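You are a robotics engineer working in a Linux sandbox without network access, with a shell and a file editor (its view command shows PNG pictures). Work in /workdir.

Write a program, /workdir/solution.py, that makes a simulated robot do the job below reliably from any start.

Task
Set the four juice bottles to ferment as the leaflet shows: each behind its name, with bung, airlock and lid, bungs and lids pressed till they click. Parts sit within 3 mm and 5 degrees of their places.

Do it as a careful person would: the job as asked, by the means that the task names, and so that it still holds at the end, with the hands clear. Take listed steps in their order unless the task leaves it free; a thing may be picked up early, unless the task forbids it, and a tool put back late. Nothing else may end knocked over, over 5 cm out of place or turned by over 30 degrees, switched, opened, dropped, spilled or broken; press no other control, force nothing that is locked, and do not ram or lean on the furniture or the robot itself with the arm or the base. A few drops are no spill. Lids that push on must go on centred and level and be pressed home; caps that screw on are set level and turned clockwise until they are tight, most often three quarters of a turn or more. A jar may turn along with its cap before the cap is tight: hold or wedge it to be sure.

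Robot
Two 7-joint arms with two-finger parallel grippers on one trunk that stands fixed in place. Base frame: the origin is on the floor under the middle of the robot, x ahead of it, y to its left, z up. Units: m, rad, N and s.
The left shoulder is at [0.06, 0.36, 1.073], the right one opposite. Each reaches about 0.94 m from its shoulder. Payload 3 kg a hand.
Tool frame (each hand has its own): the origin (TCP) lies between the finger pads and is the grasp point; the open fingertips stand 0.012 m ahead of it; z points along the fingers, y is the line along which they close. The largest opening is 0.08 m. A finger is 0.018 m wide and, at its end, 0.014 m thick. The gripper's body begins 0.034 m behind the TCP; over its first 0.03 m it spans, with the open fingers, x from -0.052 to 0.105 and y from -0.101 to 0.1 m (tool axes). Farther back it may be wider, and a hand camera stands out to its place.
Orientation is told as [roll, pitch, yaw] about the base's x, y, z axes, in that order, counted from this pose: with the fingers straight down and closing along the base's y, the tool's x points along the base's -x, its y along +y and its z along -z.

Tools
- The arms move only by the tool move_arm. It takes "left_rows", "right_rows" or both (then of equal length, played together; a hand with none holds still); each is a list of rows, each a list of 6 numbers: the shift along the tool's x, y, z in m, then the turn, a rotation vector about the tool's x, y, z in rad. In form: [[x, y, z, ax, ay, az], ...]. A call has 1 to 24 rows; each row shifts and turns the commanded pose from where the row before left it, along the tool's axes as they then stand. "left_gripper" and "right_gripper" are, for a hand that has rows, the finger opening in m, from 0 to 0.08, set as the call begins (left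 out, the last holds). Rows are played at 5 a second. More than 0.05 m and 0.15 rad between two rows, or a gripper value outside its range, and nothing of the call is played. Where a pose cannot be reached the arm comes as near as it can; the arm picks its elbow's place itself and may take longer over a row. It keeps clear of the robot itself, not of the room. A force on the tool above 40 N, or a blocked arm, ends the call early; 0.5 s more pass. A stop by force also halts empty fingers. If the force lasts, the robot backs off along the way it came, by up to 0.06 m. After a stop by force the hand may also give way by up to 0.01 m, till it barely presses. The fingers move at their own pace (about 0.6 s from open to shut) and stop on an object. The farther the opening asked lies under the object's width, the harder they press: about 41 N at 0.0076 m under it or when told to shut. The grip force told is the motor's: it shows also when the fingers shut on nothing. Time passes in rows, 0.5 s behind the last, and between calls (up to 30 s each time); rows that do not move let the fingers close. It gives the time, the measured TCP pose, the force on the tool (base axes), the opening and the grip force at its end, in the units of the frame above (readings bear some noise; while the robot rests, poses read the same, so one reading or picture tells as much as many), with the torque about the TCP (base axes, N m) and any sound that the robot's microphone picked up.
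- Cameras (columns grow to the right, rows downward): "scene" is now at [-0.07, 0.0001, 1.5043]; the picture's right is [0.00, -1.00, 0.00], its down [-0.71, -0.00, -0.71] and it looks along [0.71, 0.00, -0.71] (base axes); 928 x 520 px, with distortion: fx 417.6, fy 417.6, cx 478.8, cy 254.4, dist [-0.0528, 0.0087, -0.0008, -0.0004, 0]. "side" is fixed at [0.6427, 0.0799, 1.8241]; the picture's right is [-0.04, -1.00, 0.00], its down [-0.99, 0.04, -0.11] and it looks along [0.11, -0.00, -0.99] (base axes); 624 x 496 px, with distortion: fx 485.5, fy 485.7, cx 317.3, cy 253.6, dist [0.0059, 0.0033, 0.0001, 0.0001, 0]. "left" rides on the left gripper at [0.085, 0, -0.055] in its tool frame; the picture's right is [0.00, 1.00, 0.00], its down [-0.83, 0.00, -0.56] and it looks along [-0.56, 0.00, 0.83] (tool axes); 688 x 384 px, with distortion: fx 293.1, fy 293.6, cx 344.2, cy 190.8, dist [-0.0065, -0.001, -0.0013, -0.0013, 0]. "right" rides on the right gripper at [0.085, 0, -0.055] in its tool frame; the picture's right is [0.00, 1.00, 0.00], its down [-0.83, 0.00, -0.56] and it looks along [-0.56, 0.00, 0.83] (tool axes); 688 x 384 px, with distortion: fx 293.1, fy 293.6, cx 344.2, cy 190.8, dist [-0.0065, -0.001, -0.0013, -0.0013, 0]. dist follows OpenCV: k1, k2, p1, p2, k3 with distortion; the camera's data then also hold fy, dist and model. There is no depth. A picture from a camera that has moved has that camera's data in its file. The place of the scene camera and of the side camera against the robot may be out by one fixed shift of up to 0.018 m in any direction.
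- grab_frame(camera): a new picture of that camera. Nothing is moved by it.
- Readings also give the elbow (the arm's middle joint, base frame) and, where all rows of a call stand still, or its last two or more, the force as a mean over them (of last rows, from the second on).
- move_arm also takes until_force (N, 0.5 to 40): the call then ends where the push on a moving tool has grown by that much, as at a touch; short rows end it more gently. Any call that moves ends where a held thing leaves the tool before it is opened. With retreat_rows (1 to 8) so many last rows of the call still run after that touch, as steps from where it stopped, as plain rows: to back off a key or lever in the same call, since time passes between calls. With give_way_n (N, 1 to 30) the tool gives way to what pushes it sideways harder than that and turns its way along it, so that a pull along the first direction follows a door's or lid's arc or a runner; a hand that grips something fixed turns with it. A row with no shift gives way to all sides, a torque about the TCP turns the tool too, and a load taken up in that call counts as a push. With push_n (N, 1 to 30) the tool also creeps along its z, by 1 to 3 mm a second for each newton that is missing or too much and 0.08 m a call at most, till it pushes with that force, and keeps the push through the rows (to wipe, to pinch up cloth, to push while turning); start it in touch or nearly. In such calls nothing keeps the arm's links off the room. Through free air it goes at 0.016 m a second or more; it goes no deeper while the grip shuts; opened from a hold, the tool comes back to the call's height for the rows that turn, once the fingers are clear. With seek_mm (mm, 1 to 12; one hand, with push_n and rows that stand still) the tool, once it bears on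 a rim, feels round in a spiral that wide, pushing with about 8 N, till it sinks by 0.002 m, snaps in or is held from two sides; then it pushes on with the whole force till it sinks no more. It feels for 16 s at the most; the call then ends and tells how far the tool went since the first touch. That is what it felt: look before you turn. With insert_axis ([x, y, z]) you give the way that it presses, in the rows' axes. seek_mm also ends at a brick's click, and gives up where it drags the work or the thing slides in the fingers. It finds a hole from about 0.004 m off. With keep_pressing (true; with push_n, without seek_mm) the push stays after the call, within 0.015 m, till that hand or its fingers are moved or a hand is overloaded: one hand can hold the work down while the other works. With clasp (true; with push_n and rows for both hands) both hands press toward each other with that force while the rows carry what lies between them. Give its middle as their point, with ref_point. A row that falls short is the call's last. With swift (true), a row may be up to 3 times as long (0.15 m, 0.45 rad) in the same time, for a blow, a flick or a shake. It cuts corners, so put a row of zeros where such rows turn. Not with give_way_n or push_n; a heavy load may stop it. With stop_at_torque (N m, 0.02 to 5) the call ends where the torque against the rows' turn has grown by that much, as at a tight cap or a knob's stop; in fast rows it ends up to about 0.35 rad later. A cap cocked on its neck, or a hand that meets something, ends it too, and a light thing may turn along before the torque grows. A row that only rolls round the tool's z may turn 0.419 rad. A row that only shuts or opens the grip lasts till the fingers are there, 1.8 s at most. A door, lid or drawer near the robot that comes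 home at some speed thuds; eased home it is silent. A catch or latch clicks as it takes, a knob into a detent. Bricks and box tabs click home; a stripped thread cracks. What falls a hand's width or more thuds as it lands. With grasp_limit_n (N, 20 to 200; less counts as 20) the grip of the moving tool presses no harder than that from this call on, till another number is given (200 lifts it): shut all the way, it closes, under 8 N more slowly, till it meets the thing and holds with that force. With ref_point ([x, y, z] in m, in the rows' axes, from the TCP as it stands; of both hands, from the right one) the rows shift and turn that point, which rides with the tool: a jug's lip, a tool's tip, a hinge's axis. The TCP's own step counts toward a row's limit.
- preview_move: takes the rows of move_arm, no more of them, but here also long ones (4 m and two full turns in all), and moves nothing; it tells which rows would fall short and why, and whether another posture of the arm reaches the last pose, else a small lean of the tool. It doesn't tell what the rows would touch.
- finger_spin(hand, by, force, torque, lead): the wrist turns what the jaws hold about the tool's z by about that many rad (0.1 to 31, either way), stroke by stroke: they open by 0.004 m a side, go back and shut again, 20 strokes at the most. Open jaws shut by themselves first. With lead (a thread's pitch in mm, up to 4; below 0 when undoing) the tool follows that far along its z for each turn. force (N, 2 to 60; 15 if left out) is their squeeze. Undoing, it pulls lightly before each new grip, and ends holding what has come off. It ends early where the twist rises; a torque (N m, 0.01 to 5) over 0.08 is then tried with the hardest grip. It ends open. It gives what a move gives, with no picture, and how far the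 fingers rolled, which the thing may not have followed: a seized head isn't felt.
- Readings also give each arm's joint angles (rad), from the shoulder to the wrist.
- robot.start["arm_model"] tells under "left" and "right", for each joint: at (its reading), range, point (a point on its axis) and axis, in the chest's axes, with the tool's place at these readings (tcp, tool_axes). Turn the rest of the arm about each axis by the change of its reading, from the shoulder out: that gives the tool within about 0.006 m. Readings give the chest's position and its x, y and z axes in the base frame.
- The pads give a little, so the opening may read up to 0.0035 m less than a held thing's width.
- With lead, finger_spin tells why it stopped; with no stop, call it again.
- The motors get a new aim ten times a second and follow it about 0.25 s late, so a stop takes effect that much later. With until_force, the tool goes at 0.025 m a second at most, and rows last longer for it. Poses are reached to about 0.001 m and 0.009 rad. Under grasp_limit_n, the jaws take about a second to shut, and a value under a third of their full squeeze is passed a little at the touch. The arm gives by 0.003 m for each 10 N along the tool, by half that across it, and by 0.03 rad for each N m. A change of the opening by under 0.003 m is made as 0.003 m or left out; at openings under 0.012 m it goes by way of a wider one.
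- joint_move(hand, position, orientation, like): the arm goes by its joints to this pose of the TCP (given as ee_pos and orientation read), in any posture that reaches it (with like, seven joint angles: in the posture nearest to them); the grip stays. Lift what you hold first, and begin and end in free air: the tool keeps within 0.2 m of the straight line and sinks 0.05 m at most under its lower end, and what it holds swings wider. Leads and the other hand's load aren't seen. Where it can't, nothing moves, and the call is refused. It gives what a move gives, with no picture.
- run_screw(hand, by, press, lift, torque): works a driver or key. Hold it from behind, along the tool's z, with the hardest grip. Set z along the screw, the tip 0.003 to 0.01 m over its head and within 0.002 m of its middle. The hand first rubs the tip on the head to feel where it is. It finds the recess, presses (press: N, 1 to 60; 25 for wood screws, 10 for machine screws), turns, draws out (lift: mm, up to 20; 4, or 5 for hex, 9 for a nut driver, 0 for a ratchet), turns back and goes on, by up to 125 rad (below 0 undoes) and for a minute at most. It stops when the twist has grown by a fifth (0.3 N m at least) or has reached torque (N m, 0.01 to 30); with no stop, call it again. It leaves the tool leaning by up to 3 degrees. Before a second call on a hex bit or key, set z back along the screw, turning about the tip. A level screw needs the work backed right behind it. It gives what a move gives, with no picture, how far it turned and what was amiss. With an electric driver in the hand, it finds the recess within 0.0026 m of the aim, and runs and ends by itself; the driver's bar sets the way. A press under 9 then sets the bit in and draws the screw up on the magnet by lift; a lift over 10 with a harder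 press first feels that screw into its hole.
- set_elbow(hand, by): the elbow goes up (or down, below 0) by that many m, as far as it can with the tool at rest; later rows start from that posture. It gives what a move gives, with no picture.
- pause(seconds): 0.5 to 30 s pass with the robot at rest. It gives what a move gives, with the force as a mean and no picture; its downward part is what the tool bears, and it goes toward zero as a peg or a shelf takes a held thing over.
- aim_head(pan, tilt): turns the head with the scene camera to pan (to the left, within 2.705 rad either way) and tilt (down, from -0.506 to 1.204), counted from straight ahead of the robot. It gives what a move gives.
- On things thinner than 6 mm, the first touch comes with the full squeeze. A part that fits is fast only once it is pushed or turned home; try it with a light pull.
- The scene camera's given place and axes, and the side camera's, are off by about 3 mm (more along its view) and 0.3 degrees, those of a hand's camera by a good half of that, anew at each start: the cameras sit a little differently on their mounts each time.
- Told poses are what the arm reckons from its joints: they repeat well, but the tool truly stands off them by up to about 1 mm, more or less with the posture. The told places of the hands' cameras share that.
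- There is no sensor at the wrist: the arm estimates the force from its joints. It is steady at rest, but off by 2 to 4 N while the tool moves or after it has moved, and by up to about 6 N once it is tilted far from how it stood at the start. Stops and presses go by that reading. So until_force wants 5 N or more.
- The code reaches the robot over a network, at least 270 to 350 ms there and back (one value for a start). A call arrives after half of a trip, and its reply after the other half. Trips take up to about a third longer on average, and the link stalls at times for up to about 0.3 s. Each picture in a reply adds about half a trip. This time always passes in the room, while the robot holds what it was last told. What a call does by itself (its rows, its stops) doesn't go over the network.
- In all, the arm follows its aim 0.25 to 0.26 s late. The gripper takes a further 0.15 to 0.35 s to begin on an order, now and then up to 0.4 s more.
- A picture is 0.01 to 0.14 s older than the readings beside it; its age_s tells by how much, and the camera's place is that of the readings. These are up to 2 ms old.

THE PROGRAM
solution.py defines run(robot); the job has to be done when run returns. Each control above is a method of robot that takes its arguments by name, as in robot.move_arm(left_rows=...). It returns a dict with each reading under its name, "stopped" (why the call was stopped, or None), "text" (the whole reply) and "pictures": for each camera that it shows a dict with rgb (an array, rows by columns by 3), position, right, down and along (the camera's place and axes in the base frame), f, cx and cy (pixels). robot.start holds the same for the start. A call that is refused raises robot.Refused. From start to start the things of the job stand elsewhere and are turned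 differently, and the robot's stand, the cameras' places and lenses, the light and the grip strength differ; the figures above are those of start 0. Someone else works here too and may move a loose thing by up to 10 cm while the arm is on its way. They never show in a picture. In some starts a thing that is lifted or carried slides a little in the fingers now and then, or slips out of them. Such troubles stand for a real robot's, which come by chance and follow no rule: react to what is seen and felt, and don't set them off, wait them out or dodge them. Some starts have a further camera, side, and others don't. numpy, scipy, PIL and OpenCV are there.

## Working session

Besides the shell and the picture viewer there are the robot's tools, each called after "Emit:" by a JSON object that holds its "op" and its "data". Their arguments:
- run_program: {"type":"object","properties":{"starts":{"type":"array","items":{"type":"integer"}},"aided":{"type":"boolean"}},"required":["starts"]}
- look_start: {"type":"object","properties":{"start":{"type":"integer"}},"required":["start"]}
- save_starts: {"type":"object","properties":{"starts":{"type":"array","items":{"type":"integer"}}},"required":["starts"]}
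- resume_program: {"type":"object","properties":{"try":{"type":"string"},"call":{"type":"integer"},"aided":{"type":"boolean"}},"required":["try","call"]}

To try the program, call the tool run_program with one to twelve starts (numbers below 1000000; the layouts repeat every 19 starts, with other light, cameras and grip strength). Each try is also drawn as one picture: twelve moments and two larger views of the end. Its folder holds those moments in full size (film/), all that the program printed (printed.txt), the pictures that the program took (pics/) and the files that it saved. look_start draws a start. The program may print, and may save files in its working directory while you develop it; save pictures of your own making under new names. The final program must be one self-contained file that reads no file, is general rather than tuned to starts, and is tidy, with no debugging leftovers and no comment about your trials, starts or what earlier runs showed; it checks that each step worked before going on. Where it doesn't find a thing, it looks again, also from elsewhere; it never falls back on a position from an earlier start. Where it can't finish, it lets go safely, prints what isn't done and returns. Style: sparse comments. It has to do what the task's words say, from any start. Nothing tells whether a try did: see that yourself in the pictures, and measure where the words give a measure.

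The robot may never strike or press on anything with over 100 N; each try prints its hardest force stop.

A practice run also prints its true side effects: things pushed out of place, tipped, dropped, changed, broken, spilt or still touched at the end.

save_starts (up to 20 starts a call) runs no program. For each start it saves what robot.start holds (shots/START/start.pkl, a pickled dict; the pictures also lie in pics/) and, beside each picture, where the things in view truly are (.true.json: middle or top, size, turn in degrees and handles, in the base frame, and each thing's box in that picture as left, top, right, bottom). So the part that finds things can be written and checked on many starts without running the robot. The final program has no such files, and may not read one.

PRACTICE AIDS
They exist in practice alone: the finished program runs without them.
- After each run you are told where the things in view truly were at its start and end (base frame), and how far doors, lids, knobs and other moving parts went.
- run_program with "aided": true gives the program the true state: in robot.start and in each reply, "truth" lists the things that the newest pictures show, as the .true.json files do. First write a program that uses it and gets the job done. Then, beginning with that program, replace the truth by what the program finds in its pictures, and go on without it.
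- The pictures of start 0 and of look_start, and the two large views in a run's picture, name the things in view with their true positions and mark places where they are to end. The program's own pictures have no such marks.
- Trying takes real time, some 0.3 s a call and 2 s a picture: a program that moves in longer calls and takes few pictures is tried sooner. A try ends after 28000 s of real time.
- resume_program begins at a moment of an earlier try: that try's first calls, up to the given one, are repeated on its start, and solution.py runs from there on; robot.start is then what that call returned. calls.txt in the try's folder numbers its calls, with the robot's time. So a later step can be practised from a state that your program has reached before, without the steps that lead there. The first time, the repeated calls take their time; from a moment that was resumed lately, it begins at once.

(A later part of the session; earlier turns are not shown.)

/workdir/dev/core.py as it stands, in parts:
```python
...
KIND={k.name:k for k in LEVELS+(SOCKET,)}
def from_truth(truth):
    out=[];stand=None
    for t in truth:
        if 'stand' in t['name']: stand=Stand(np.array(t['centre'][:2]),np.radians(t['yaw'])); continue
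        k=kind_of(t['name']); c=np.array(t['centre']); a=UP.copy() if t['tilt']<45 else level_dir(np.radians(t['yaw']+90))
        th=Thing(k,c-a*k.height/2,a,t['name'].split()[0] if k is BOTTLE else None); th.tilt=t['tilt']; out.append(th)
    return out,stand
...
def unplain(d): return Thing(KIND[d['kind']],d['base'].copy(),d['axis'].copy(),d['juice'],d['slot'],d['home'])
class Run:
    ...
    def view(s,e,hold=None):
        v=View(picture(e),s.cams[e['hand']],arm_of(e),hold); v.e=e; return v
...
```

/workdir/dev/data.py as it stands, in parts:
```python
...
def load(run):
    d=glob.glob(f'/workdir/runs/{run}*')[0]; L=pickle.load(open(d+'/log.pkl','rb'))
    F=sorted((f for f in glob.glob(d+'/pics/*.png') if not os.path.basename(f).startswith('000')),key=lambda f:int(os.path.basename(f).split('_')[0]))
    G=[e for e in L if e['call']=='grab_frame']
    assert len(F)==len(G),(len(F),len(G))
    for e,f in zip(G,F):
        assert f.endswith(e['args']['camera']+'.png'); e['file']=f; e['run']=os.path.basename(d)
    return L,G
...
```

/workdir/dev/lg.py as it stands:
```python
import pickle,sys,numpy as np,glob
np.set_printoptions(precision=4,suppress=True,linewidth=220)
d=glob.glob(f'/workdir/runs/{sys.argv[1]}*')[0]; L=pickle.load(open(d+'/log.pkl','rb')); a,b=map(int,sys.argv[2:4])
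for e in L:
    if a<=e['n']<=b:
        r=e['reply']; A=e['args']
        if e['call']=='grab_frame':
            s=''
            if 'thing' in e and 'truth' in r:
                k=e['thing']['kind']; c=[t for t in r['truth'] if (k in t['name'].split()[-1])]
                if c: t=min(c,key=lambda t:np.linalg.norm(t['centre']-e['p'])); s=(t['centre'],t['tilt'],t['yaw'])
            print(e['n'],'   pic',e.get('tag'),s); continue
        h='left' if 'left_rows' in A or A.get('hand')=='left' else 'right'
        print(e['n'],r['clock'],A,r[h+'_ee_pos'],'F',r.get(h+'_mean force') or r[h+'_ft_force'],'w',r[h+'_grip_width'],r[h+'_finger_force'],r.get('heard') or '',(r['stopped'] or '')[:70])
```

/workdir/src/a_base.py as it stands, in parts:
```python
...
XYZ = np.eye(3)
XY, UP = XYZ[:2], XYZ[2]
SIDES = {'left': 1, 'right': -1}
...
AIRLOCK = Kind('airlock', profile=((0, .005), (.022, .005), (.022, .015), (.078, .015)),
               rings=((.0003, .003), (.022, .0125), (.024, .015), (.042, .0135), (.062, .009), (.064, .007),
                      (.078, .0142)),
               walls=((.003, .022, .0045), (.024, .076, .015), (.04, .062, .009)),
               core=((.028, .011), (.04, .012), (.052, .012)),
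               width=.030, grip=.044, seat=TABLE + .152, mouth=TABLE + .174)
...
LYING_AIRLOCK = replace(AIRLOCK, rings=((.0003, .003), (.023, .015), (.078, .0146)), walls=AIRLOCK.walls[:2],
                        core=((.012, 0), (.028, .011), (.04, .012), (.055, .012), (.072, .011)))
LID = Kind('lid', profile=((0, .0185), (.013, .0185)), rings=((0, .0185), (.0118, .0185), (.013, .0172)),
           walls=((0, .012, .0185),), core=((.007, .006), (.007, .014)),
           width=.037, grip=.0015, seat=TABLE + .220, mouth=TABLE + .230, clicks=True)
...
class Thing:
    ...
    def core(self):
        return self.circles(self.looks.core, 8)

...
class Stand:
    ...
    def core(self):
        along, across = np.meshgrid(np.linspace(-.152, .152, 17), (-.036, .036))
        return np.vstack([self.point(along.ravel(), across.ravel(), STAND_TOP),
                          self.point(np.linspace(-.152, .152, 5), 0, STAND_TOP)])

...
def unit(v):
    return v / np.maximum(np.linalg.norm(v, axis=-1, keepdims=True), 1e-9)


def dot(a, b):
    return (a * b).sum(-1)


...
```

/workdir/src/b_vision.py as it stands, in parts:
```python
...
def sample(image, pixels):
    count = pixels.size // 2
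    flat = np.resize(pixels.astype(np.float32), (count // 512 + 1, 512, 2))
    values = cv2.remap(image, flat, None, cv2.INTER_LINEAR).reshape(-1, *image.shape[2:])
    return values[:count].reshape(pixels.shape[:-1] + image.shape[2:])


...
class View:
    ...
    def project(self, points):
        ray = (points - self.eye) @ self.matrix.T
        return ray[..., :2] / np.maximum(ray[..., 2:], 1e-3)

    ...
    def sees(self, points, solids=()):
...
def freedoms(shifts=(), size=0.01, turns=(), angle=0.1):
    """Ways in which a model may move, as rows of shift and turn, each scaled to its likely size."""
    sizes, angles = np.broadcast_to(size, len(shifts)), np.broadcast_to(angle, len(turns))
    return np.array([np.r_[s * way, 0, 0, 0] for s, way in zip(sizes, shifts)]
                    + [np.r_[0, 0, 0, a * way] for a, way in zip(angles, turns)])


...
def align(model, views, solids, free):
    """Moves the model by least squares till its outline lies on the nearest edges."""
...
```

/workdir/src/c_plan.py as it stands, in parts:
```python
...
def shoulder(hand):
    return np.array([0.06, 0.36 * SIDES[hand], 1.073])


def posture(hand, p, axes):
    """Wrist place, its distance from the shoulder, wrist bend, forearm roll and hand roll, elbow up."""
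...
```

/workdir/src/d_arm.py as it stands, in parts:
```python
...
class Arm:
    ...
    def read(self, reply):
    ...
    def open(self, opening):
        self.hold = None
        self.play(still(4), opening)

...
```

View /tmp/m.png

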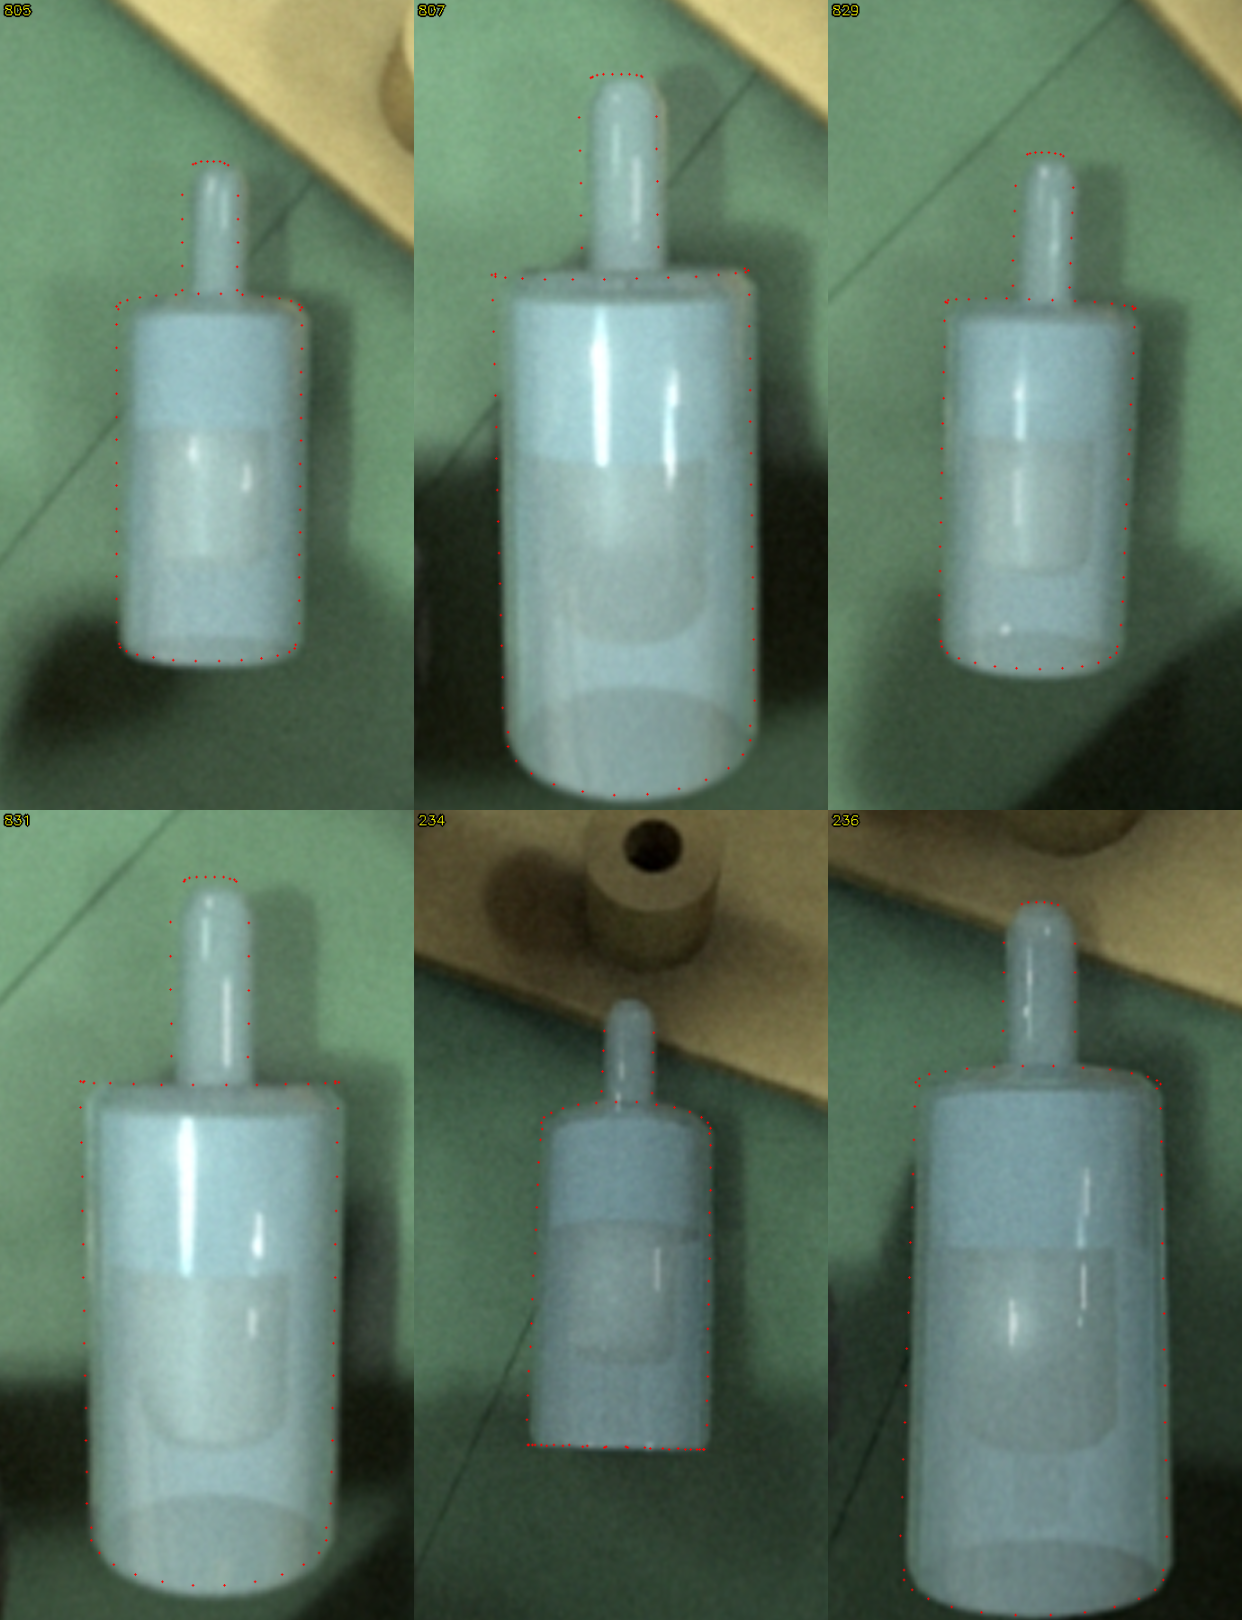

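```bash
cd /workdir; cat > dev/t_slide.py <<'E'
exec(open('/workdir/dev/core.py').read())
import os
for d in sorted(glob.glob('/workdir/runs/01*')):
    run=os.path.basename(d)
    if len(sys.argv)>1 and not any(a in run for a in sys.argv[1:]): continue
    L=pickle.load(open(d+'/log.pkl','rb')); seq=[]; last=None
    def flush():
        if len(seq)>1:
            P=np.array([s[1] for s in seq]); dv=np.abs(P-P[0]).max(0); tl=[s[2] for s in seq]
            if dv.max()>2.5 or max(abs(a) for a in tl)>2.5: print(run,seq[0][3],seq[0][0],[(s[0],s[1].round(0).tolist(),round(s[2])) for s in seq][:7])
        seq.clear()
    n=0
    for e in L:
        if e['call']!='grab_frame' or 'hand' not in e: continue
        if not e.get('hold'): flush(); continue
        k=e['hold'][0]['kind']; mid=e['p']+e['axes']@(e['hold'][1]+e['hold'][2]*KIND[k].height/2)
        c=[u for u in e['reply'].get('truth',[]) if u['name'].endswith(k)]
        u=min(c,key=lambda u:np.linalg.norm(u['centre']-mid),default=None)
        if u is None or np.linalg.norm(u['centre']-mid)>.03: continue
        if not seq: a0=e['hold'][2]; n+=1
        exp=np.degrees(np.arccos(np.clip((e['axes']@a0)[2],-1,1)))
        seq.append((e['n'],1000*(u['centre']-e['p'])@e['axes'],u['tilt']-exp if exp>20 else 0*exp+(u['tilt'] if exp<1 else 0),k))
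    flush(); print(run,n,'holds')
E
python3 dev/t_slide.py | cut -c1-260
```

```text
010_start100 bung 108 [(108, [-5.0, -1.0, 16.0], 0), (110, [-4.0, 0.0, 16.0], 1), (112, [-5.0, -0.0, 16.0], 1), (117, [-5.0, 0.0, 16.0], 0), (119, [-5.0, 0.0, 15.0], 0), (136, [-4.0, 0.0, 15.0], 0), (138, [-4.0, 0.0, 14.0], 0)]
010_start100 bung 702 [(702, [-2.0, -0.0, 15.0], 0), (704, [-2.0, -1.0, 15.0], 0), (706, [-2.0, -0.0, 16.0], 0), (711, [-2.0, -1.0, 15.0], 1), (713, [-3.0, -0.0, 16.0], 1), (730, [-3.0, -1.0, 15.0], 4)]
010_start100 23 holds
010_start103 17 holds
010_start114 bung 144 [(144, [-1.0, 1.0, 15.0], 0), (146, [-0.0, 0.0, 15.0], 0), (148, [-1.0, 1.0, 15.0], 0), (153, [-0.0, 1.0, 14.0], -4), (155, [0.0, 1.0, 14.0], 0), (157, [0.0, 1.0, 15.0], 0)]
010_start114 16 holds
010_start115 airlock 837 [(837, [24.0, -0.0, 23.0], -5), (840, [24.0, 0.0, 23.0], 0), (842, [24.0, 1.0, 24.0], 0), (847, [24.0, 1.0, 23.0], 0), (849, [23.0, 1.0, 23.0], 0), (866, [23.0, 1.0, 23.0], -5)]
010_start115 airlock 945 [(945, [23.0, -0.0, 16.0], 3), (948, [23.0, 1.0, 16.0], 3), (950, [22.0, 1.0, 17.0], 0)]
010_start115 25 holds
```

```bash
cd /workdir; cat > dev/t_slide0.py <<'E'
exec(open('/workdir/dev/core.py').read())
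import os
for d in sorted(glob.glob('/workdir/runs/00[89]*')):
    run=os.path.basename(d)
    L=pickle.load(open(d+'/log.pkl','rb')); seq=[]; n=0
    def flush():
        if len(seq)>1:
            P=np.array([s[1] for s in seq]); dv=np.abs(P-P[0]).max(0); tl=[s[2] for s in seq]
            if dv.max()>2.5 or max(abs(a) for a in tl)>2.5: print(run,seq[0][3],seq[0][0],[(s[0],s[1].round(0).tolist(),round(s[2])) for s in seq][:7])
        seq.clear()
    for e in L:
        if e['call']!='grab_frame' or 'hand' not in e: continue
        if not .01<e['width']<.0385: flush(); continue
        c=[u for u in e['reply'].get('truth',[]) if 'stand' not in u['name']]
        u=min(c,key=lambda u:np.linalg.norm(u['centre']-e['p']),default=None)
        if u is None or np.linalg.norm(u['centre']-e['p'])>.075: continue
        n+=not seq
        seq.append((e['n'],1000*(u['centre']-e['p'])@e['axes'],u['tilt'],u['name']))
    flush(); print(run,n,'holds')
    for e in L:
        if 'left the tool' in (e['reply'].get('stopped') or ''): print('   slip',e['n'],e['reply']['stopped'][:30],e['args'])
E
python3 dev/t_slide0.py | cut -c1-260; grep -h "left the tool" runs/010*/notes.txt | cut -c1-170
```

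```text
008_start13 clear airlock 199 [(199, [8.0, -0.0, 17.0], 90), (201, [9.0, -1.0, 18.0], 90), (203, [7.0, -0.0, 17.0], 0), (205, [7.0, 0.0, 16.0], 0)]
008_start13 white airlock lid 299 [(299, [48.0, 40.0, 6.0], 0), (303, [-41.0, 12.0, 55.0], 0), (305, [-1.0, 0.0, 59.0], 0)]
008_start13 16 holds
009_start31 clear airlock 292 [(292, [-9.0, 1.0, 44.0], 90), (297, [10.0, 1.0, 24.0], 90), (300, [11.0, 0.0, 24.0], 0), (302, [11.0, -0.0, 24.0], 0)]
009_start31 16 holds
   slip 252 stopped in row 14 (right hand) {'right_rows': 16}
009_start45 15 holds
   slip 218 stopped in row 16 (right hand) {'right_rows': 24}
009_start57 clear airlock 218 [(218, [9.0, 0.0, 19.0], 90), (221, [8.0, 0.0, 20.0], 1), (223, [8.0, -0.0, 20.0], 1)]
009_start57 17 holds
009_start87 16 holds
   slip 369 stopped in row 10 (right hand) {'right_rows': 18}
[43 116s] !! move_arm stopped in row 5 (left hand): the held thing left the tool; the commanded pose is now the measured one  [([0.7194, 0.2592, 0.9192], [-0.286, 0.586, 
[811 1526s] !! move_arm stopped in row 5 (right hand): the held thing left the tool; the commanded pose is now the measured one  [([0.6978, -0.4275, 0.7918], [-0.056, 0.9
```

```bash
cd /workdir; cat > dev/t_al.py <<'E'
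exec(open('/workdir/dev/core.py').read())
class T2(Thing):
    L=None
    @property
    def looks(s): return T2.L
rows=[]; lidc=[]
for run in ['008_start13','009_start31','009_start57','009_start87','010_start103','010_start114','010_start115']:
    R=Run(run)
    for e in R.G:
        T,st=from_truth(e['reply'].get('truth',[]))
        near=[t for t in T if t.kind in (AIRLOCK,LID) and np.linalg.norm(t.middle-e['p'])<.13 and t.tilt<3]
        if not near: continue
        v=R.view(e)
        for t in near:
            O=[o for o in T if o is not t]
            if t.kind is LID:
                c=t.core(); c=c[v.sees(c,O)]
                if len(c)>8: lidc.append(np.median(sample(v.colour,v.project(c)),0))
                continue
            if np.linalg.norm(t.middle-e['p'])>.11: continue
            ang=np.degrees(np.arccos(dot(unit(v.eye-t.middle),t.axis))); r=[]
            for L in (AIRLOCK,LYING_AIRLOCK):
                T2.L=L; m=align(T2(t.kind,t.base,t.axis),[v],O,freedoms(XYZ,.001)); r+=[m.edge,m.fill]
            if m.shown>.5: rows.append([ang,np.linalg.norm((t.middle-e['p'])[:2])<.012 and e['width']<.035]+r)
rows=np.array(rows); lidc=np.array(lidc)
for held in (0,1):
  for a in range(0,130,10):
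    s=rows[(rows[:,0]>=a)&(rows[:,0]<a+10)&(rows[:,1]==held)]
    if len(s): print(held,a,len(s),'top',np.percentile(s[:,2],[0,50]),'side',np.percentile(s[:,4],[0,50]),'fill',np.percentile(s[:,3],[0,50]),np.percentile(s[:,5],[0,50]))
print(len(lidc)); print(np.percentile(lidc,[0,1,5,50,95,99,100],axis=0))
E
python3 dev/t_al.py
```

```text
0 0 14 top [0.05 0.51] side [0.09 0.52] fill [0.   0.99] [0.   0.99]
0 10 35 top [0.24 0.53] side [0.17 0.46] fill [0.62 0.88] [0.72 0.91]
0 20 51 top [0.14 0.47] side [0.23 0.41] fill [0.46 0.92] [0.29 0.94]
0 30 55 top [0.16 0.46] side [0.21 0.4 ] fill [0.72 0.98] [0.55 0.96]
0 40 45 top [0.33 0.43] side [0.27 0.4 ] fill [0.86 1.  ] [0.86 1.  ]
0 50 9 top [0.27 0.43] side [0.3  0.38] fill [1. 1.] [0.87 1.  ]
0 60 9 top [0.35 0.41] side [0.36 0.46] fill [1. 1.] [0.84 1.  ]
1 30 16 top [0.27 0.32] side [0.25 0.36] fill [0.93 1.  ] [0.92 1.  ]
1 40 27 top [0.19 0.31] side [0.14 0.37] fill [1. 1.] [0.95 1.  ]
1 50 11 top [0.33 0.38] side [0.25 0.44] fill [1. 1.] [0.94 1.  ]
1 60 3 top [0.26 0.29] side [0.33 0.38] fill [1. 1.] [1. 1.]
1 80 7 top [0.19 0.37] side [0.32 0.49] fill [1. 1.] [1. 1.]
1 90 1 top [0.23 0.23] side [0.38 0.38] fill [1. 1.] [1. 1.]
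1 100 2 top [0.21 0.23] side [0.38 0.39] fill [1. 1.] [1. 1.]
358
[[ 0.2   0.04 -0.21]
 [ 0.21  0.04 -0.08]
 [ 0.22  0.11  0.14]
 [ 0.25  0.19  0.74]
 [ 0.31  0.26  0.9 ]
 [ 0.32  0.26  0.96]
 [ 0.33  0.27  1.02]]
```

```bash
cd /workdir; cat > dev/t_c.py <<'E'
exec(open('/workdir/dev/core.py').read())
R=Run('010_start114')
for e in R.G:
    v=R.view(e)
    if e['n'] in (315,319,321,329,347,349,362,396) or e['n']<20:
        s=''
        for d in e['things']:
            t=unplain(d)
            if t.kind is LID and t.slot==2: s=np.percentile(sample(v.colour,v.project(t.core())),[10,50,90],axis=0).ravel()
        print(e['n'],e['hand'],R.cams[e['hand']].table,s)
E
python3 dev/t_c.py
```

```text
3 left [-0.29 -0.24  4.76] 
5 left [-0.29 -0.24  4.73] 
7 left [-0.29 -0.24  4.72] 
10 right [-0.24 -0.27  4.79] 
12 right [-0.24 -0.27  4.75] 
14 right [-0.24 -0.27  4.81] 
17 left [-0.29 -0.24  4.81] 
19 left [-0.29 -0.24  4.71] 
319 right [-0.24 -0.27  4.88] 
321 right [-0.24 -0.28  4.74] 
329 right [-0.24 -0.28  4.81] [0.22 0.15 0.37 0.22 0.15 0.43 0.23 0.18 0.64]
347 left [-0.3  -0.24  4.73] [0.23 0.19 0.69 0.23 0.2  0.7  0.24 0.2  0.72]
349 left [-0.3  -0.24  4.73] [ 0.22  0.07 -0.03  0.22  0.16  0.43  0.28  0.16  0.49]
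362 left [-0.3  -0.24  4.7 ] [0.21 0.06 0.15 0.22 0.15 0.48 0.27 0.16 0.52]
396 left [-0.29 -0.24  4.84] [0.22 0.05 0.14 0.23 0.16 0.54 0.28 0.18 0.63]
```

```bash
cd /workdir; cut -c1-210 runs/010_start100/notes.txt | awk '/JOB lid/{f=1} f' | grep -E "JOB|TROUBLE|!!|GONE|press|SILENT" | head -70
```

```text
[894 1697s] JOB lid right None True cost 9.2 [ 622.4 -330.4  749.7] tilt -57 33 head 50 90 open 0.051
[895 1705s] !! move_arm stopped in row 17 (right hand): the arm was blocked; the commanded pose is now the measured one  [([0.6457, -0.3046, 0.8562], [0.293, 0.941, -0.021, 1.257, -0.496, 1.81, -0.492])]
[895 1705s] TROUBLE stopped in row 17 (right hand): the arm was blocked; the commanded pose is now the measured one
[910 1734s] JOB lid right None True cost 10.1 [ 616.8 -330.   749.7] tilt -57 33 head 120 90 open 0.051
[924 1773s]   GONE lid None 1 e0.51 f0.10 s1.0 moved [0. 0. 0.] dz -0.6 tilt 90 err [ 0.6 -0.   0.2] tilt 90
[924 1773s] TROUBLE the lid is not where it was
[966 1888s] JOB lid right None True cost 10.4 [ 679.  -329.4  749.7] tilt -57 33 head 120 90 open 0.051
[980 1949s]   GONE lid None 1 e0.55 f0.18 s1.0 moved [0. 0. 0.] dz -0.3 tilt 90 err [ 0.4 -0.2  0.3] tilt 90
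[980 1949s] TROUBLE the lid is not where it was
[1021 2063s] JOB lid right None True cost 10.7 [ 740.9 -329.8  747.4] tilt -55 35 head 130 90 open 0.051
[1034 2123s]   GONE lid None 1 e0.58 f0.05 s1.0 moved [0. 0. 0.] dz -0.9 tilt 90 err [-5.1 -1.3  0.2] tilt 88
[1034 2123s] TROUBLE the lid is not where it was
[1075 2237s] JOB lid right None True cost 10.5 [ 805.3 -329.3  744.9] tilt 32 -58 head -70 -90 open 0.051
[1082 2282s] !! move_arm stopped in row 7 (right hand): the arm was blocked (forearm on something outside); the commanded pose is now the measured one  [([0.8095, -0.3307, 0.7585], [-2.281, -1.508, 2.028, 1.304
[1082 2282s] TROUBLE stopped in row 7 (right hand): the arm was blocked (forearm on something outside); the commanded pose is now the measured one
[1123 2393s] JOB lid right None True cost 11.7 [ 804.3 -329.7  747.4] tilt -55 35 head 120 120 open 0.051
[1136 2453s] JOB lid right 0 True cost 1.7 [ 582.6 -500.7  742.3] tilt -53 35 head 112 60 open 0.051
[1190 2536s] TROUBLE the lid did not go in
[1236 2665s] JOB lid right 0 True cost 6.1 [ 582.3 -502.8  742. ] tilt -51 40 head 122 60 open 0.051
[1292 2786s] TROUBLE the lid did not go in
[1312 2830s]   GONE lid None 6 e0.15 f0.84 s2.5 moved [0. 0. 0.] dz 3.1 tilt 94 err ?
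[1335 2901s] JOB lid right None True cost 11.2 [ 600.7 -543.4  739.4] tilt -55 35 head -70 120 open 0.051
[1342 2947s] TROUBLE the fingers met something
[1380 3045s] JOB lid right None True cost 10.1 [ 601.6 -534.9  739.4] tilt -55 35 head 60 60 open 0.051
[1387 3088s] TROUBLE the fingers met something
[1426 3191s] JOB lid right None True cost 11.4 [ 598.1 -543.3  739.4] tilt -55 35 head -100 120 open 0.051
[1434 3239s] TROUBLE the fingers met something
[1471 3337s] JOB lid right None True cost 10.6 [ 599.7 -543.8  736.9] tilt 32 -58 head 100 -90 open 0.051
[1477 3380s]   GONE lid None 1 e0.03 f0.30 s1.0 moved [0. 0. 0.] dz 7.5 tilt 180 err ?
[1477 3380s] TROUBLE the lid is not where it was
[1557 3618s] JOB lid right 0 True cost 0.6 [ 594.4 -591.8  743.1] tilt -51 35 head -89 60 open 0.051
[1577 3674s]   press [0, 15, 2]
[1580 3678s] JOB lid right 2 True cost 1.1 [ 695.5 -592.8  743.1] tilt -38 50 head -90 130 open 0.051
[1604 3730s]   press [1, 19, 25, 3]
[1607 3733s] JOB lid right 1 True cost 1.5 [ 659.9 -520.2  743.3] tilt -42 45 head -90 90 open 0.051
[1631 3793s]   press [3, 16, 4]
[1634 3797s] JOB lid right None True cost 10.6 [ 600.3 -543.9  739.4] tilt -55 35 head -70 60 open 0.051
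[1647 3828s] JOB lid right 3 True cost 1.7 [ 732.9 -459.9  739.8] tilt -28 60 head 69 130 open 0.051
[1665 3862s]   press [2, 24, 1]
```

```bash
cd /workdir; python3 dev/lg.py 010_start100 893 896 | cut -c1-250;  python3 dev/lg.py 010_start100 1076 1083 | cut -c1-250; grep -E "^\[(895|1082|204) " runs/010_start100/notes.txt | cut -c1-330; python3 dev/data.py /tmp/m.png 3 .75 010_start100:924,980,1034,1137-1141,1143-1153,1336-1341,1472-1477
```

```text
893 1696.8 {'right_rows': 5} [0.7118, -0.1067, 0.9869] F [-0.2, -0.48, 0.45] w 0.044 0.0  
894    pic finish 
895 1705.1 {'right_rows': 18, 'right_gripper': 0.051} [0.6457, -0.3046, 0.8562] F [0.7, -1.3, 1.2] w 0.051 0.0  stopped in row 17 (right hand): the arm was blocked; the commanded pos
896 1706.7 {'right_rows': 4, 'right_gripper': 0.051} [0.6462, -0.3045, 0.8558] F [0.96, -1.1, 1.28] w 0.051 0.0  
1076 2271.2 {'left_rows': 14} [0.4503, 0.5199, 1.0593] F [0.84, -0.09, -0.08] w 0.0799 0.0  
1077 2276.2 {'right_rows': 18, 'right_gripper': 0.051} [0.7941, -0.2976, 0.8199] F [2.27, 1.13, 0.14] w 0.051 0.0  
1078    pic grasp 
1079 2278.6 {'right_rows': 5} [0.8048, -0.3303, 0.764] F [1.37, 2.72, -0.24] w 0.051 0.1  
1080    pic grasp 
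1081 2280.2 {'right_rows': 1} [0.8041, -0.3284, 0.7649] F [1.1, 2.5, 0.2] w 0.051 0.1  
1082 2282.3 {'right_rows': 7, 'until_force': 7} [0.8095, -0.3307, 0.7585] F [0.2, 1.5, 0.1] w 0.051 0.1  stopped in row 7 (right hand): the arm was blocked (forearm on somethi
1083 2283.9 {'right_rows': 4, 'right_gripper': 0.051} [0.8095, -0.3308, 0.7585] F [0.21, 1.46, 0.1] w 0.051 0.1  
[204 409s] !! move_arm None short [([0.8353, -0.1209, 0.9116], [0.162, 1.26, 0.476, 0.511, -0.471, 1.395, -2.578])]
[204 409s] TROUBLE a pose was out of reach
[895 1705s] !! move_arm stopped in row 17 (right hand): the arm was blocked; the commanded pose is now the measured one  [([0.6457, -0.3046, 0.8562], [0.293, 0.941, -0.021, 1.257, -0.496, 1.81, -0.492])]
[895 1705s] TROUBLE stopped in row 17 (right hand): the arm was blocked; the commanded pose is now the measured one
[1082 2282s] !! move_arm stopped in row 7 (right hand): the arm was blocked (forearm on something outside); the commanded pose is now the measured one  [([0.8095, -0.3307, 0.7585], [-2.281, -1.508, 2.028, 1.304, 0.826, 0.827, 1.164])]
[1082 2282s] TROUBLE stopped in row 7 (right hand): the arm was blocked (forearm on something outside); the commanded pose is now the measured one
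```

View /tmp/m.png

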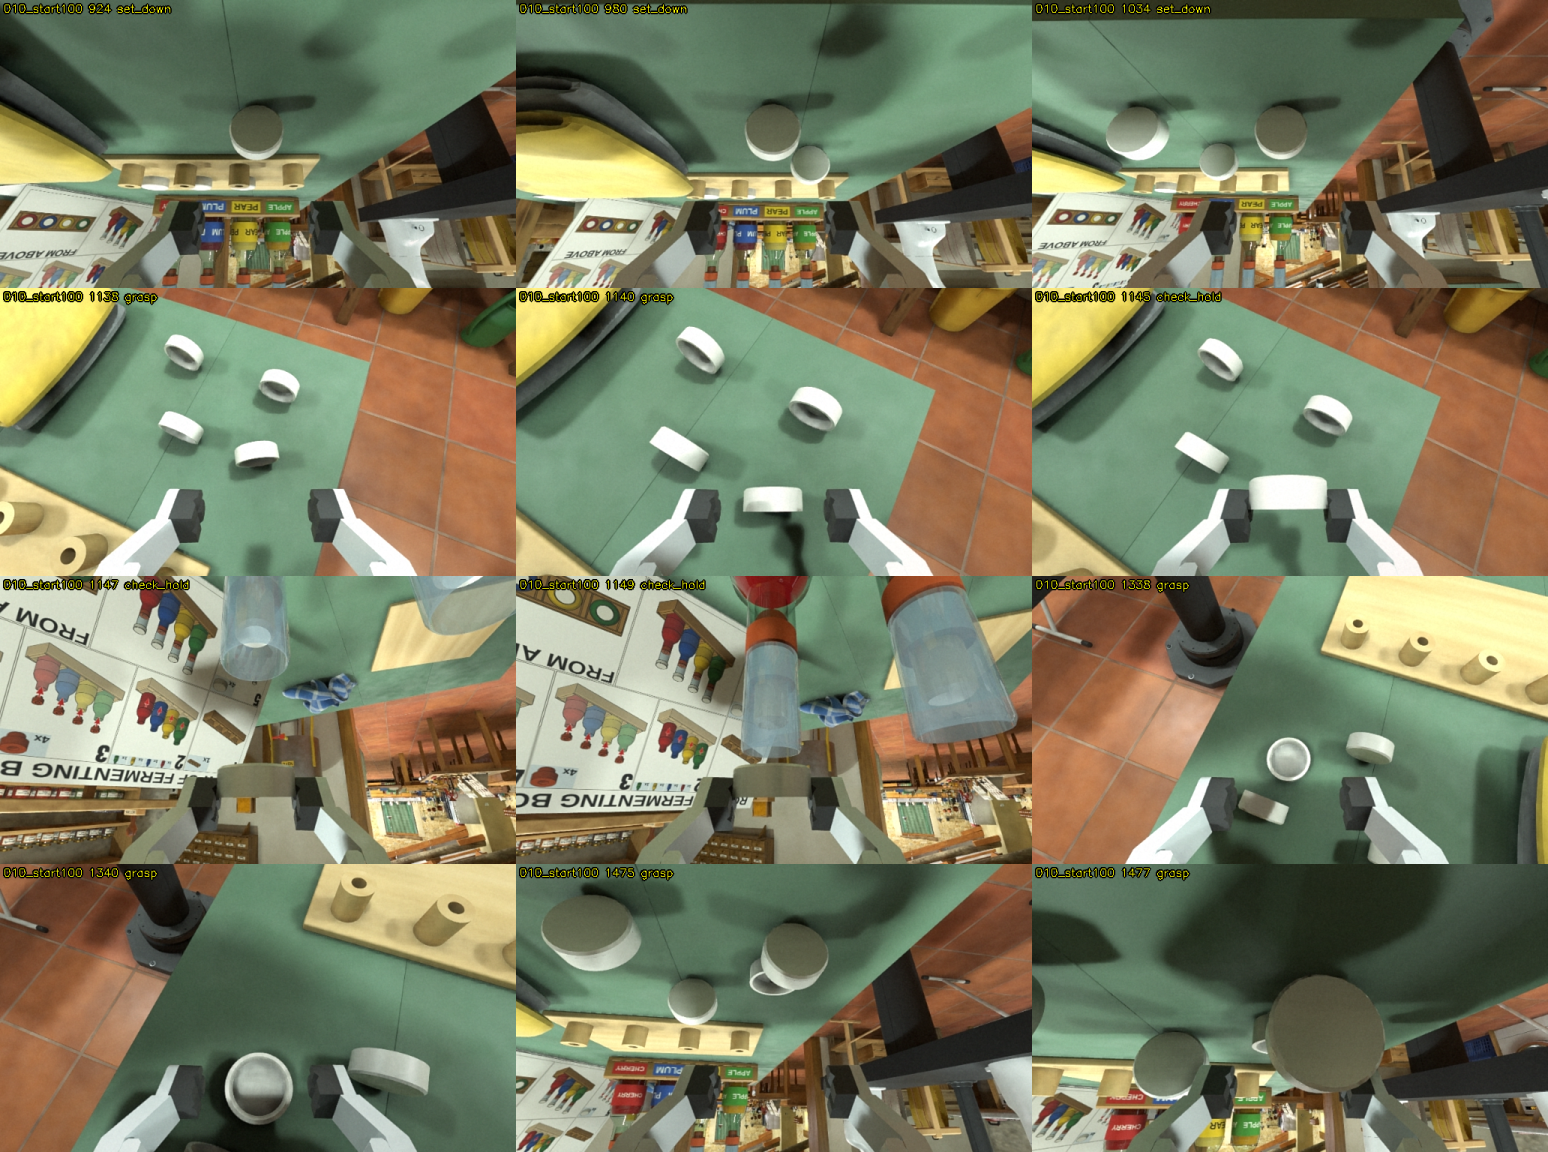

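```bash
cd /workdir; cat > dev/t_elb.py <<'E'
exec(open('/workdir/dev/core.py').read())
import os
def elbow_up(hand,p,axes):
    w,span,*_=posture(hand,p,axes); o=shoulder(hand); u,f=.3266,.3928
    a=(span**2+u*u-f*f)/(2*span); d=unit(w-o); n=unit(UP-d[2]*d)
    return o+a*d+np.sqrt(max(u*u-a*a,0))*n,w,d,n
for d in sorted(glob.glob('/workdir/runs/01*')):
    run=os.path.basename(d)
    if len(sys.argv)>1 and not any(a in run for a in sys.argv[1:]): continue
    L=pickle.load(open(d+'/log.pkl','rb')); out={h:[] for h in SIDES}
    for e in L:
        r=e['reply']
        for h in SIDES:
            if h+'_rows' in e['args']:
                p=np.array(r[h+'_ee_pos']); ax=Rotation.from_euler('xyz',r[h+'_orientation']).as_matrix()*(-1,1,-1)
                el,w,dd,n=elbow_up(h,p,ax); E=np.array(r[h+'_elbow'])-shoulder(h)
                sw=np.degrees(np.arctan2(dot(E,np.cross(n,dd))*SIDES[h],dot(E,n)))
                out[h].append((e['n'],sw,r[h+'_elbow'][2],el[2],w[2]))
    for h in SIDES:
        a=np.array(out[h]); print(run,h,'swivel pct',np.percentile(a[:,1],[0,5,50,95,100]),'min elbow z',a[:,2].min())
        print('    ',[(int(n),int(s)) for n,s,*_ in a[::len(a)//28]])
s=pickle.load(open(glob.glob('/workdir/shots/*/start.pkl')[0],'rb')); print([j['range'] for j in s['arm_model']['right']['joints']] if 'joints' in s['arm_model']['right'] else s['arm_model']['right'])
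E
python3 dev/t_elb.py | cut -c1-520
```

```text
010_start100 left swivel pct [-88.43 -82.07 -12.98  29.86  44.75] min elbow z 1.1291
     [(2, 3), (24, 3), (35, 29), (65, 8), (75, 8), (85, -1), (95, 8), (189, 3), (317, 13), (515, 14), (595, 8), (761, 35), (905, 34), (939, -36), (967, -43), (1016, -60), (1050, -60), (1092, -75), (1120, -68), (1223, 24), (1309, 36), (1352, -36), (1379, -58), (1423, -48), (1466, -71), (1493, -71), (1521, -76), (1554, -71)]
010_start100 right swivel pct [-91.25 -64.35   1.82  50.51  82.44] min elbow z 1.0319
     [(1, 5), (122, 27), (160, 1), (211, 6), (263, 11), (307, 0), (363, 2), (415, 2), (460, 3), (498, -3), (552, 2), (602, -1), (645, 1), (699, -10), (741, -3), (806, -1), (854, 10), (913, -1), (982, 47), (1065, -40), (1142, -87), (1185, -51), (1252, -38), (1292, -43), (1369, 47), (1455, 54), (1550, -34), (1605, 79), (1654, 2)]
010_start103 left swivel pct [-54.39 -50.19  18.41  51.21  53.63] min elbow z 1.0541
     [(2, 3), (18, 5), (24, 5), (31, 28), (36, 15), (42, 18), (47, 26), (61, 17), (66, 16), (73, 25), (79, 8), (84, 7), (91, 22), (97, 13), (102, 13), (109, 19), (115, 53), (120, 51), (127, 24), (131, 23), (292, 19), (300, 26), (305, 27), (312, 26), (336, 30), (342, 29), (348, 51), (353, 50), (395, -48), (401, -53), (407, -50), (412, -48), (416, -48), (497, -54)]
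010_start103 right swivel pct [-5.42  5.31 23.97 56.84 60.28] min elbow z 1.1518
     [(1, 5), (54, 15), (142, 5), (152, 32), (162, 26), (172, 32), (180, 22), (191, 33), (201, 25), (208, 24), (215, 24), (224, 23), (231, 22), (241, 20), (251, 56), (260, 56), (267, 56), (276, 55), (284, 15), (321, 16), (331, 23), (362, 13), (372, 34), (382, 9), (393, -1), (429, 36), (438, 39), (447, 13), (458, 31), (465, 29), (476, 18), (485, 16)]
010_start114 left swivel pct [-65.37 -52.58   7.79  42.55  45.87] min elbow z 1.084
     [(2, 4), (18, -4), (25, -5), (33, 5), (41, 0), (49, 7), (56, 1), (63, 8), (70, 8), (78, 2), (86, 8), (94, 14), (101, 6), (107, 6), (229, 7), (236, 8), (244, 7), (288, 10), (295, 41), (302, 40), (340, 34), (350, 41), (355, 41), (360, 42), (368, 23), (383, 42), (388, 42), (393, 43), (429, -51), (448, -54), (456, -60), (493, -54)]
010_start114 right swivel pct [-14.39  -8.47   4.53  29.96  48.15] min elbow z 1.0859
     [(1, 5), (114, -3), (123, 27), (131, 28), (140, 10), (149, 13), (158, 1), (164, 1), (173, 22), (182, -8), (189, -3), (198, 0), (206, 48), (215, 0), (224, 5), (252, -9), (261, 9), (270, 2), (279, 9), (310, 3), (318, 26), (326, 29), (334, 2), (376, 0), (404, 6), (413, 5), (421, 0), (438, -4), (463, -1), (472, -4), (478, -3)]
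010_start115 left swivel pct [-63.99 -50.71   4.24  32.3   47.42] min elbow z 1.181
     [(1, 11), (13, -2), (21, -1), (25, -2), (30, 15), (34, 15), (58, 1), (63, 2), (67, 11), (72, 11), (76, 1), (81, 2), (85, 10), (90, 10), (94, 2), (213, 2), (289, 14), (362, 12), (367, 5), (440, 25), (527, 20), (533, -7), (605, 33), (678, 27), (684, -14), (757, 18), (823, 47), (895, -37), (900, -38), (932, -57), (1104, -58), (1110, -50)]
010_start115 right swivel pct [-10.81  -1.96   6.75  26.21 113.47] min elbow z 1.0181
     [(2, 6), (103, 9), (138, 4), (172, 6), (200, 1), (243, 7), (271, 2), (314, 6), (342, 6), (384, 5), (414, 5), (452, 1), (485, 9), (511, 1), (554, 11), (582, 10), (624, 14), (654, 13), (692, 5), (725, 16), (762, 9), (798, 0), (841, 39), (871, -2), (910, -1), (953, 82), (991, 12), (1029, 12), (1067, 9), (1103, 3)]
{'at': [0.09983, -0.22148, 0.10402, 2.32443, 0.0267, 1.03882, 0.18919], 'range': [[-2.86234, 2.86234], [-1.72788, 1.72788], [-2.86234, 2.86234], [0.10472, 3.03687], [-2.86234, 2.86234], [-0.57596, 3.12414], [-3.64774, 2.07694]], 'point': [[0.06, -0.36, 0.0], [0.06, -0.36, 0.0], [-0.0091, -0.3669, 0.3083], [0.0697, -0.3504, 0.3263], [0.4354, -0.2787, 0.2022], [0.4354, -0.2787, 0.2022], [0.5217, -0.2622, 0.0951]], 'axis': [[0.0, 0.0, 1.0], [-0.0996, 0.995, 0.0], [-0.2186, -0.0219, 0.9756], [-0.1999, 0.9795, -0.0228],
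```

```bash
cd /workdir; cat > dev/t_blk.py <<'E'
exec(open('/workdir/dev/core.py').read())
s=pickle.load(open(glob.glob('/workdir/shots/*/start.pkl')[0],'rb'))
def fk(hand,q):
    m=s['arm_model'][hand]; P=[np.array(p,float) for p in m['point']]+[np.array(m['tcp'])]; A=[np.array(a,float) for a in m['axis']]
    for i in range(7):
        R=Rotation.from_rotvec(unit(A[i])*(q[i]-m['at'][i]))
        for j in range(i+1,8): P[j]=P[i]+R.apply(P[j]-P[i])
        for j in range(i+1,7): A[j]=R.apply(A[j])
    return np.array(P)+(0,0,1.0727),A
L=pickle.load(open('/workdir/runs/010_start100/log.pkl','rb'))
for e in L:
    if e['n'] in (894,1080,909): print(e['n'],[(t['name'][-7:],t['centre'],t['tilt']) for t in e['reply'].get('truth',[]) if 'airlock' in t['name'][-7:]], e.get('stand'))
    if e['n'] in (893,895,1077,1082):
        r=e['reply']; P,A=fk('right',r['right_joint angles']); print(e['n'],r['right_ee_pos'],r['right_orientation'],r['right_joint angles'],r['right_elbow']); print(P[[3,4,6,7]])
E
python3 dev/t_blk.py | cut -c1-420; grep -n -B3 -A12 "^\[894" runs/010_start100/notes.txt | cut -c1-200 | head -30
```

```text
893 [0.7118, -0.1067, 0.9869] [-0.003, 0.174, 0.004] [0.328, 0.661, 0.038, 1.292, 0.035, 1.353, 0.347] [0.304, -0.2731, 1.2721]
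[[ 0.3  -0.27  1.27]
 [ 0.67 -0.14  1.21]
 [ 0.73 -0.11  1.09]
 [ 0.71 -0.11  0.99]]
894 [('airlock', [0.692, -0.107, 0.911], 0), ('airlock', [0.842, -0.123, 0.911], 0), ('airlock', [0.616, -0.098, 0.911], 0), ('airlock', [0.767, -0.116, 0.911], 0)] (array([ 0.73, -0.11]), np.float64(3.0362385454524827), ('cherry', 'plum', 'pear', 'apple'))
895 [0.6457, -0.3046, 0.8562] [-0.009, 0.995, 0.868] [0.293, 0.941, -0.021, 1.257, -0.496, 1.81, -0.492] [0.351, -0.2738, 1.192]
[[ 0.35 -0.27  1.19]
 [ 0.7  -0.18  1.03]
 [ 0.7  -0.24  0.91]
 [ 0.65 -0.3   0.86]]
909 [('airlock', [0.692, -0.107, 0.911], 0), ('airlock', [0.842, -0.123, 0.911], 0), ('airlock', [0.616, -0.098, 0.911], 0), ('airlock', [0.767, -0.115, 0.911], 0)] None
1077 [0.7941, -0.2976, 0.8199] [0.002, -0.558, -1.225] [-2.138, -1.475, 1.899, 1.405, 0.895, 0.948, 1.103] [0.296, -0.1351, 1.0771]
[[ 0.3  -0.13  1.08]
 [ 0.67 -0.19  0.97]
 [ 0.78 -0.25  0.9 ]
 [ 0.79 -0.3   0.82]]
1080 [('airlock', [0.713, -0.086, 0.913], 10), ('airlock', [0.842, -0.121, 0.911], 1), ('airlock', [0.619, -0.078, 0.914], 10), ('airlock', [0.767, -0.114, 0.911], 1)] (array([ 0.73, -0.11]), np.float64(3.0351303118130626), ('cherry', 'plum', 'pear', 'apple'))
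1082 [0.8095, -0.3307, 0.7585] [0.023, -0.557, -1.244] [-2.281, -1.508, 2.028, 1.304, 0.826, 0.827, 1.164] [0.323, -0.167, 1.0559]
[[ 0.32 -0.17  1.06]
 [ 0.68 -0.23  0.91]
 [ 0.79 -0.28  0.84]
 [ 0.81 -0.33  0.76]]
357-[889 1687s]   see bung 2 1 e0.60 f0.95 s0.7 moved [-0.   0.1 -0. ] dz 0.0 tilt 0 err [ 0.   0.5 -0. ] tilt 0
358-[889 1687s]   see bung 2 2 e0.65 f0.98 s1.7 moved [ 0. -0. -0.] dz 0.1 tilt 0 err [ 0.   0.5 -0. ] tilt 0
359-[891 1692s]   lower True 2 left -0.7 F [-2.  -0.5  5.5]
360:[894 1697s]   see airlock 2 1 e0.54 f0.91 s1.0 moved [ 0.1 -0.4  0.7] dz -0.6 tilt 0 err [ 0.3 -0.1 -0. ] tilt 0
361:[894 1697s] JOB lid right None True cost 9.2 [ 622.4 -330.4  749.7] tilt -57 33 head 50 90 open 0.051
362-[895 1705s] !! move_arm stopped in row 17 (right hand): the arm was blocked; the commanded pose is now the measured one  [([0.6457, -0.3046, 0.8562], [0.293, 0.941, -0.021, 1.257, -0.496, 1.81, -0
363-[895 1705s] TROUBLE stopped in row 17 (right hand): the arm was blocked; the commanded pose is now the measured one
364-[910 1734s] CHART 6 3s stand (array([ 729.2, -110. ]), np.float64(173.9)) missing [0, 0, 0, 0] stacked 12 [('lid', array([ 619.3, -334.3,  734.5]), array([  0.,   0., -10.])), ('lid', array([ 745.
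365-[910 1734s] JOB lid right None True cost 10.1 [ 616.8 -330.   749.7] tilt -57 33 head 120 90 open 0.051
366-[914 1753s]   see lid None 1 e0.69 f1.00 s1.0 moved [-1.7 -0.3  0. ] dz -2.2 tilt 180 err [-0.3  0.3 -0.5] tilt 0
367-[916 1755s]   see lid None 1 e0.65 f1.00 s1.0 moved [0.2 0.1 0. ] dz -2.7 tilt 180 err [-0.1  0.4 -0.5] tilt 0
368-[916 1755s]   see lid None 2 e0.66 f1.00 s2.0 moved [-0.1 -0.1  0. ] dz -2.7 tilt 180 err [-0.2  0.4 -0.5] tilt 0
369-[924 1773s]   GONE lid None 1 e0.51 f0.10 s1.0 moved [0. 0. 0.] dz -0.6 tilt 90 err [ 0.6 -0.   0.2] tilt 90
370-[924 1773s] TROUBLE the lid is not where it was
371-[940 1805s] CHART 6 14s stand (array([ 729.5, -110.2]), np.float64(173.9)) missing [0, 0, 0, 1] stacked 12 [('lid', array([ 745.4, -334.4,  734.5]), array([  0.,   0., -10.])), ('lid', array([ 682
372-[966 1888s] CHART 16 25s stand (array([ 729. , -110.3]), np.float64(173.9)) missing [0, 0, 0, 1] stacked 12 [('lid', array([ 744.3, -333.6,  734.5]), array([  0.,   0., -10.])), ('lid', array([ 68
373-[966 1888s] JOB lid right None True cost 10.4 [ 679.  -329.4  749.7] tilt -57 33 head 120 90 open 0.051
```

```bash
cd /workdir; ls runs/010_start100 runs/010_start100/film; python3 - <<'E'
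import cv2,glob,numpy as np
F=sorted(glob.glob('/workdir/runs/010_start100/film/*'))
im=[cv2.imread(f) for f in F]; print(im[0].shape)
a=[cv2.resize(i,(780,int(780*i.shape[0]/i.shape[1]))) for i in (im[3],im[5],im[6],im[8])]
cv2.imwrite('/tmp/m.png',np.vstack([np.hstack(a[:2]),np.hstack(a[2:])]))
E
```

```text
runs/010_start100:
calls.txt
film
film.png
log.pkl
notes.txt
pics
printed.txt
solution.py

runs/010_start100/film:
00_0s.png
01_90s.png
02_203s.png
03_388s.png
04_736s.png
05_1014s.png
06_1251s.png
07_1709s.png
08_2393s.png
09_2944s.png
10_3440s.png
11_3902s.png
(400, 640, 3)
```

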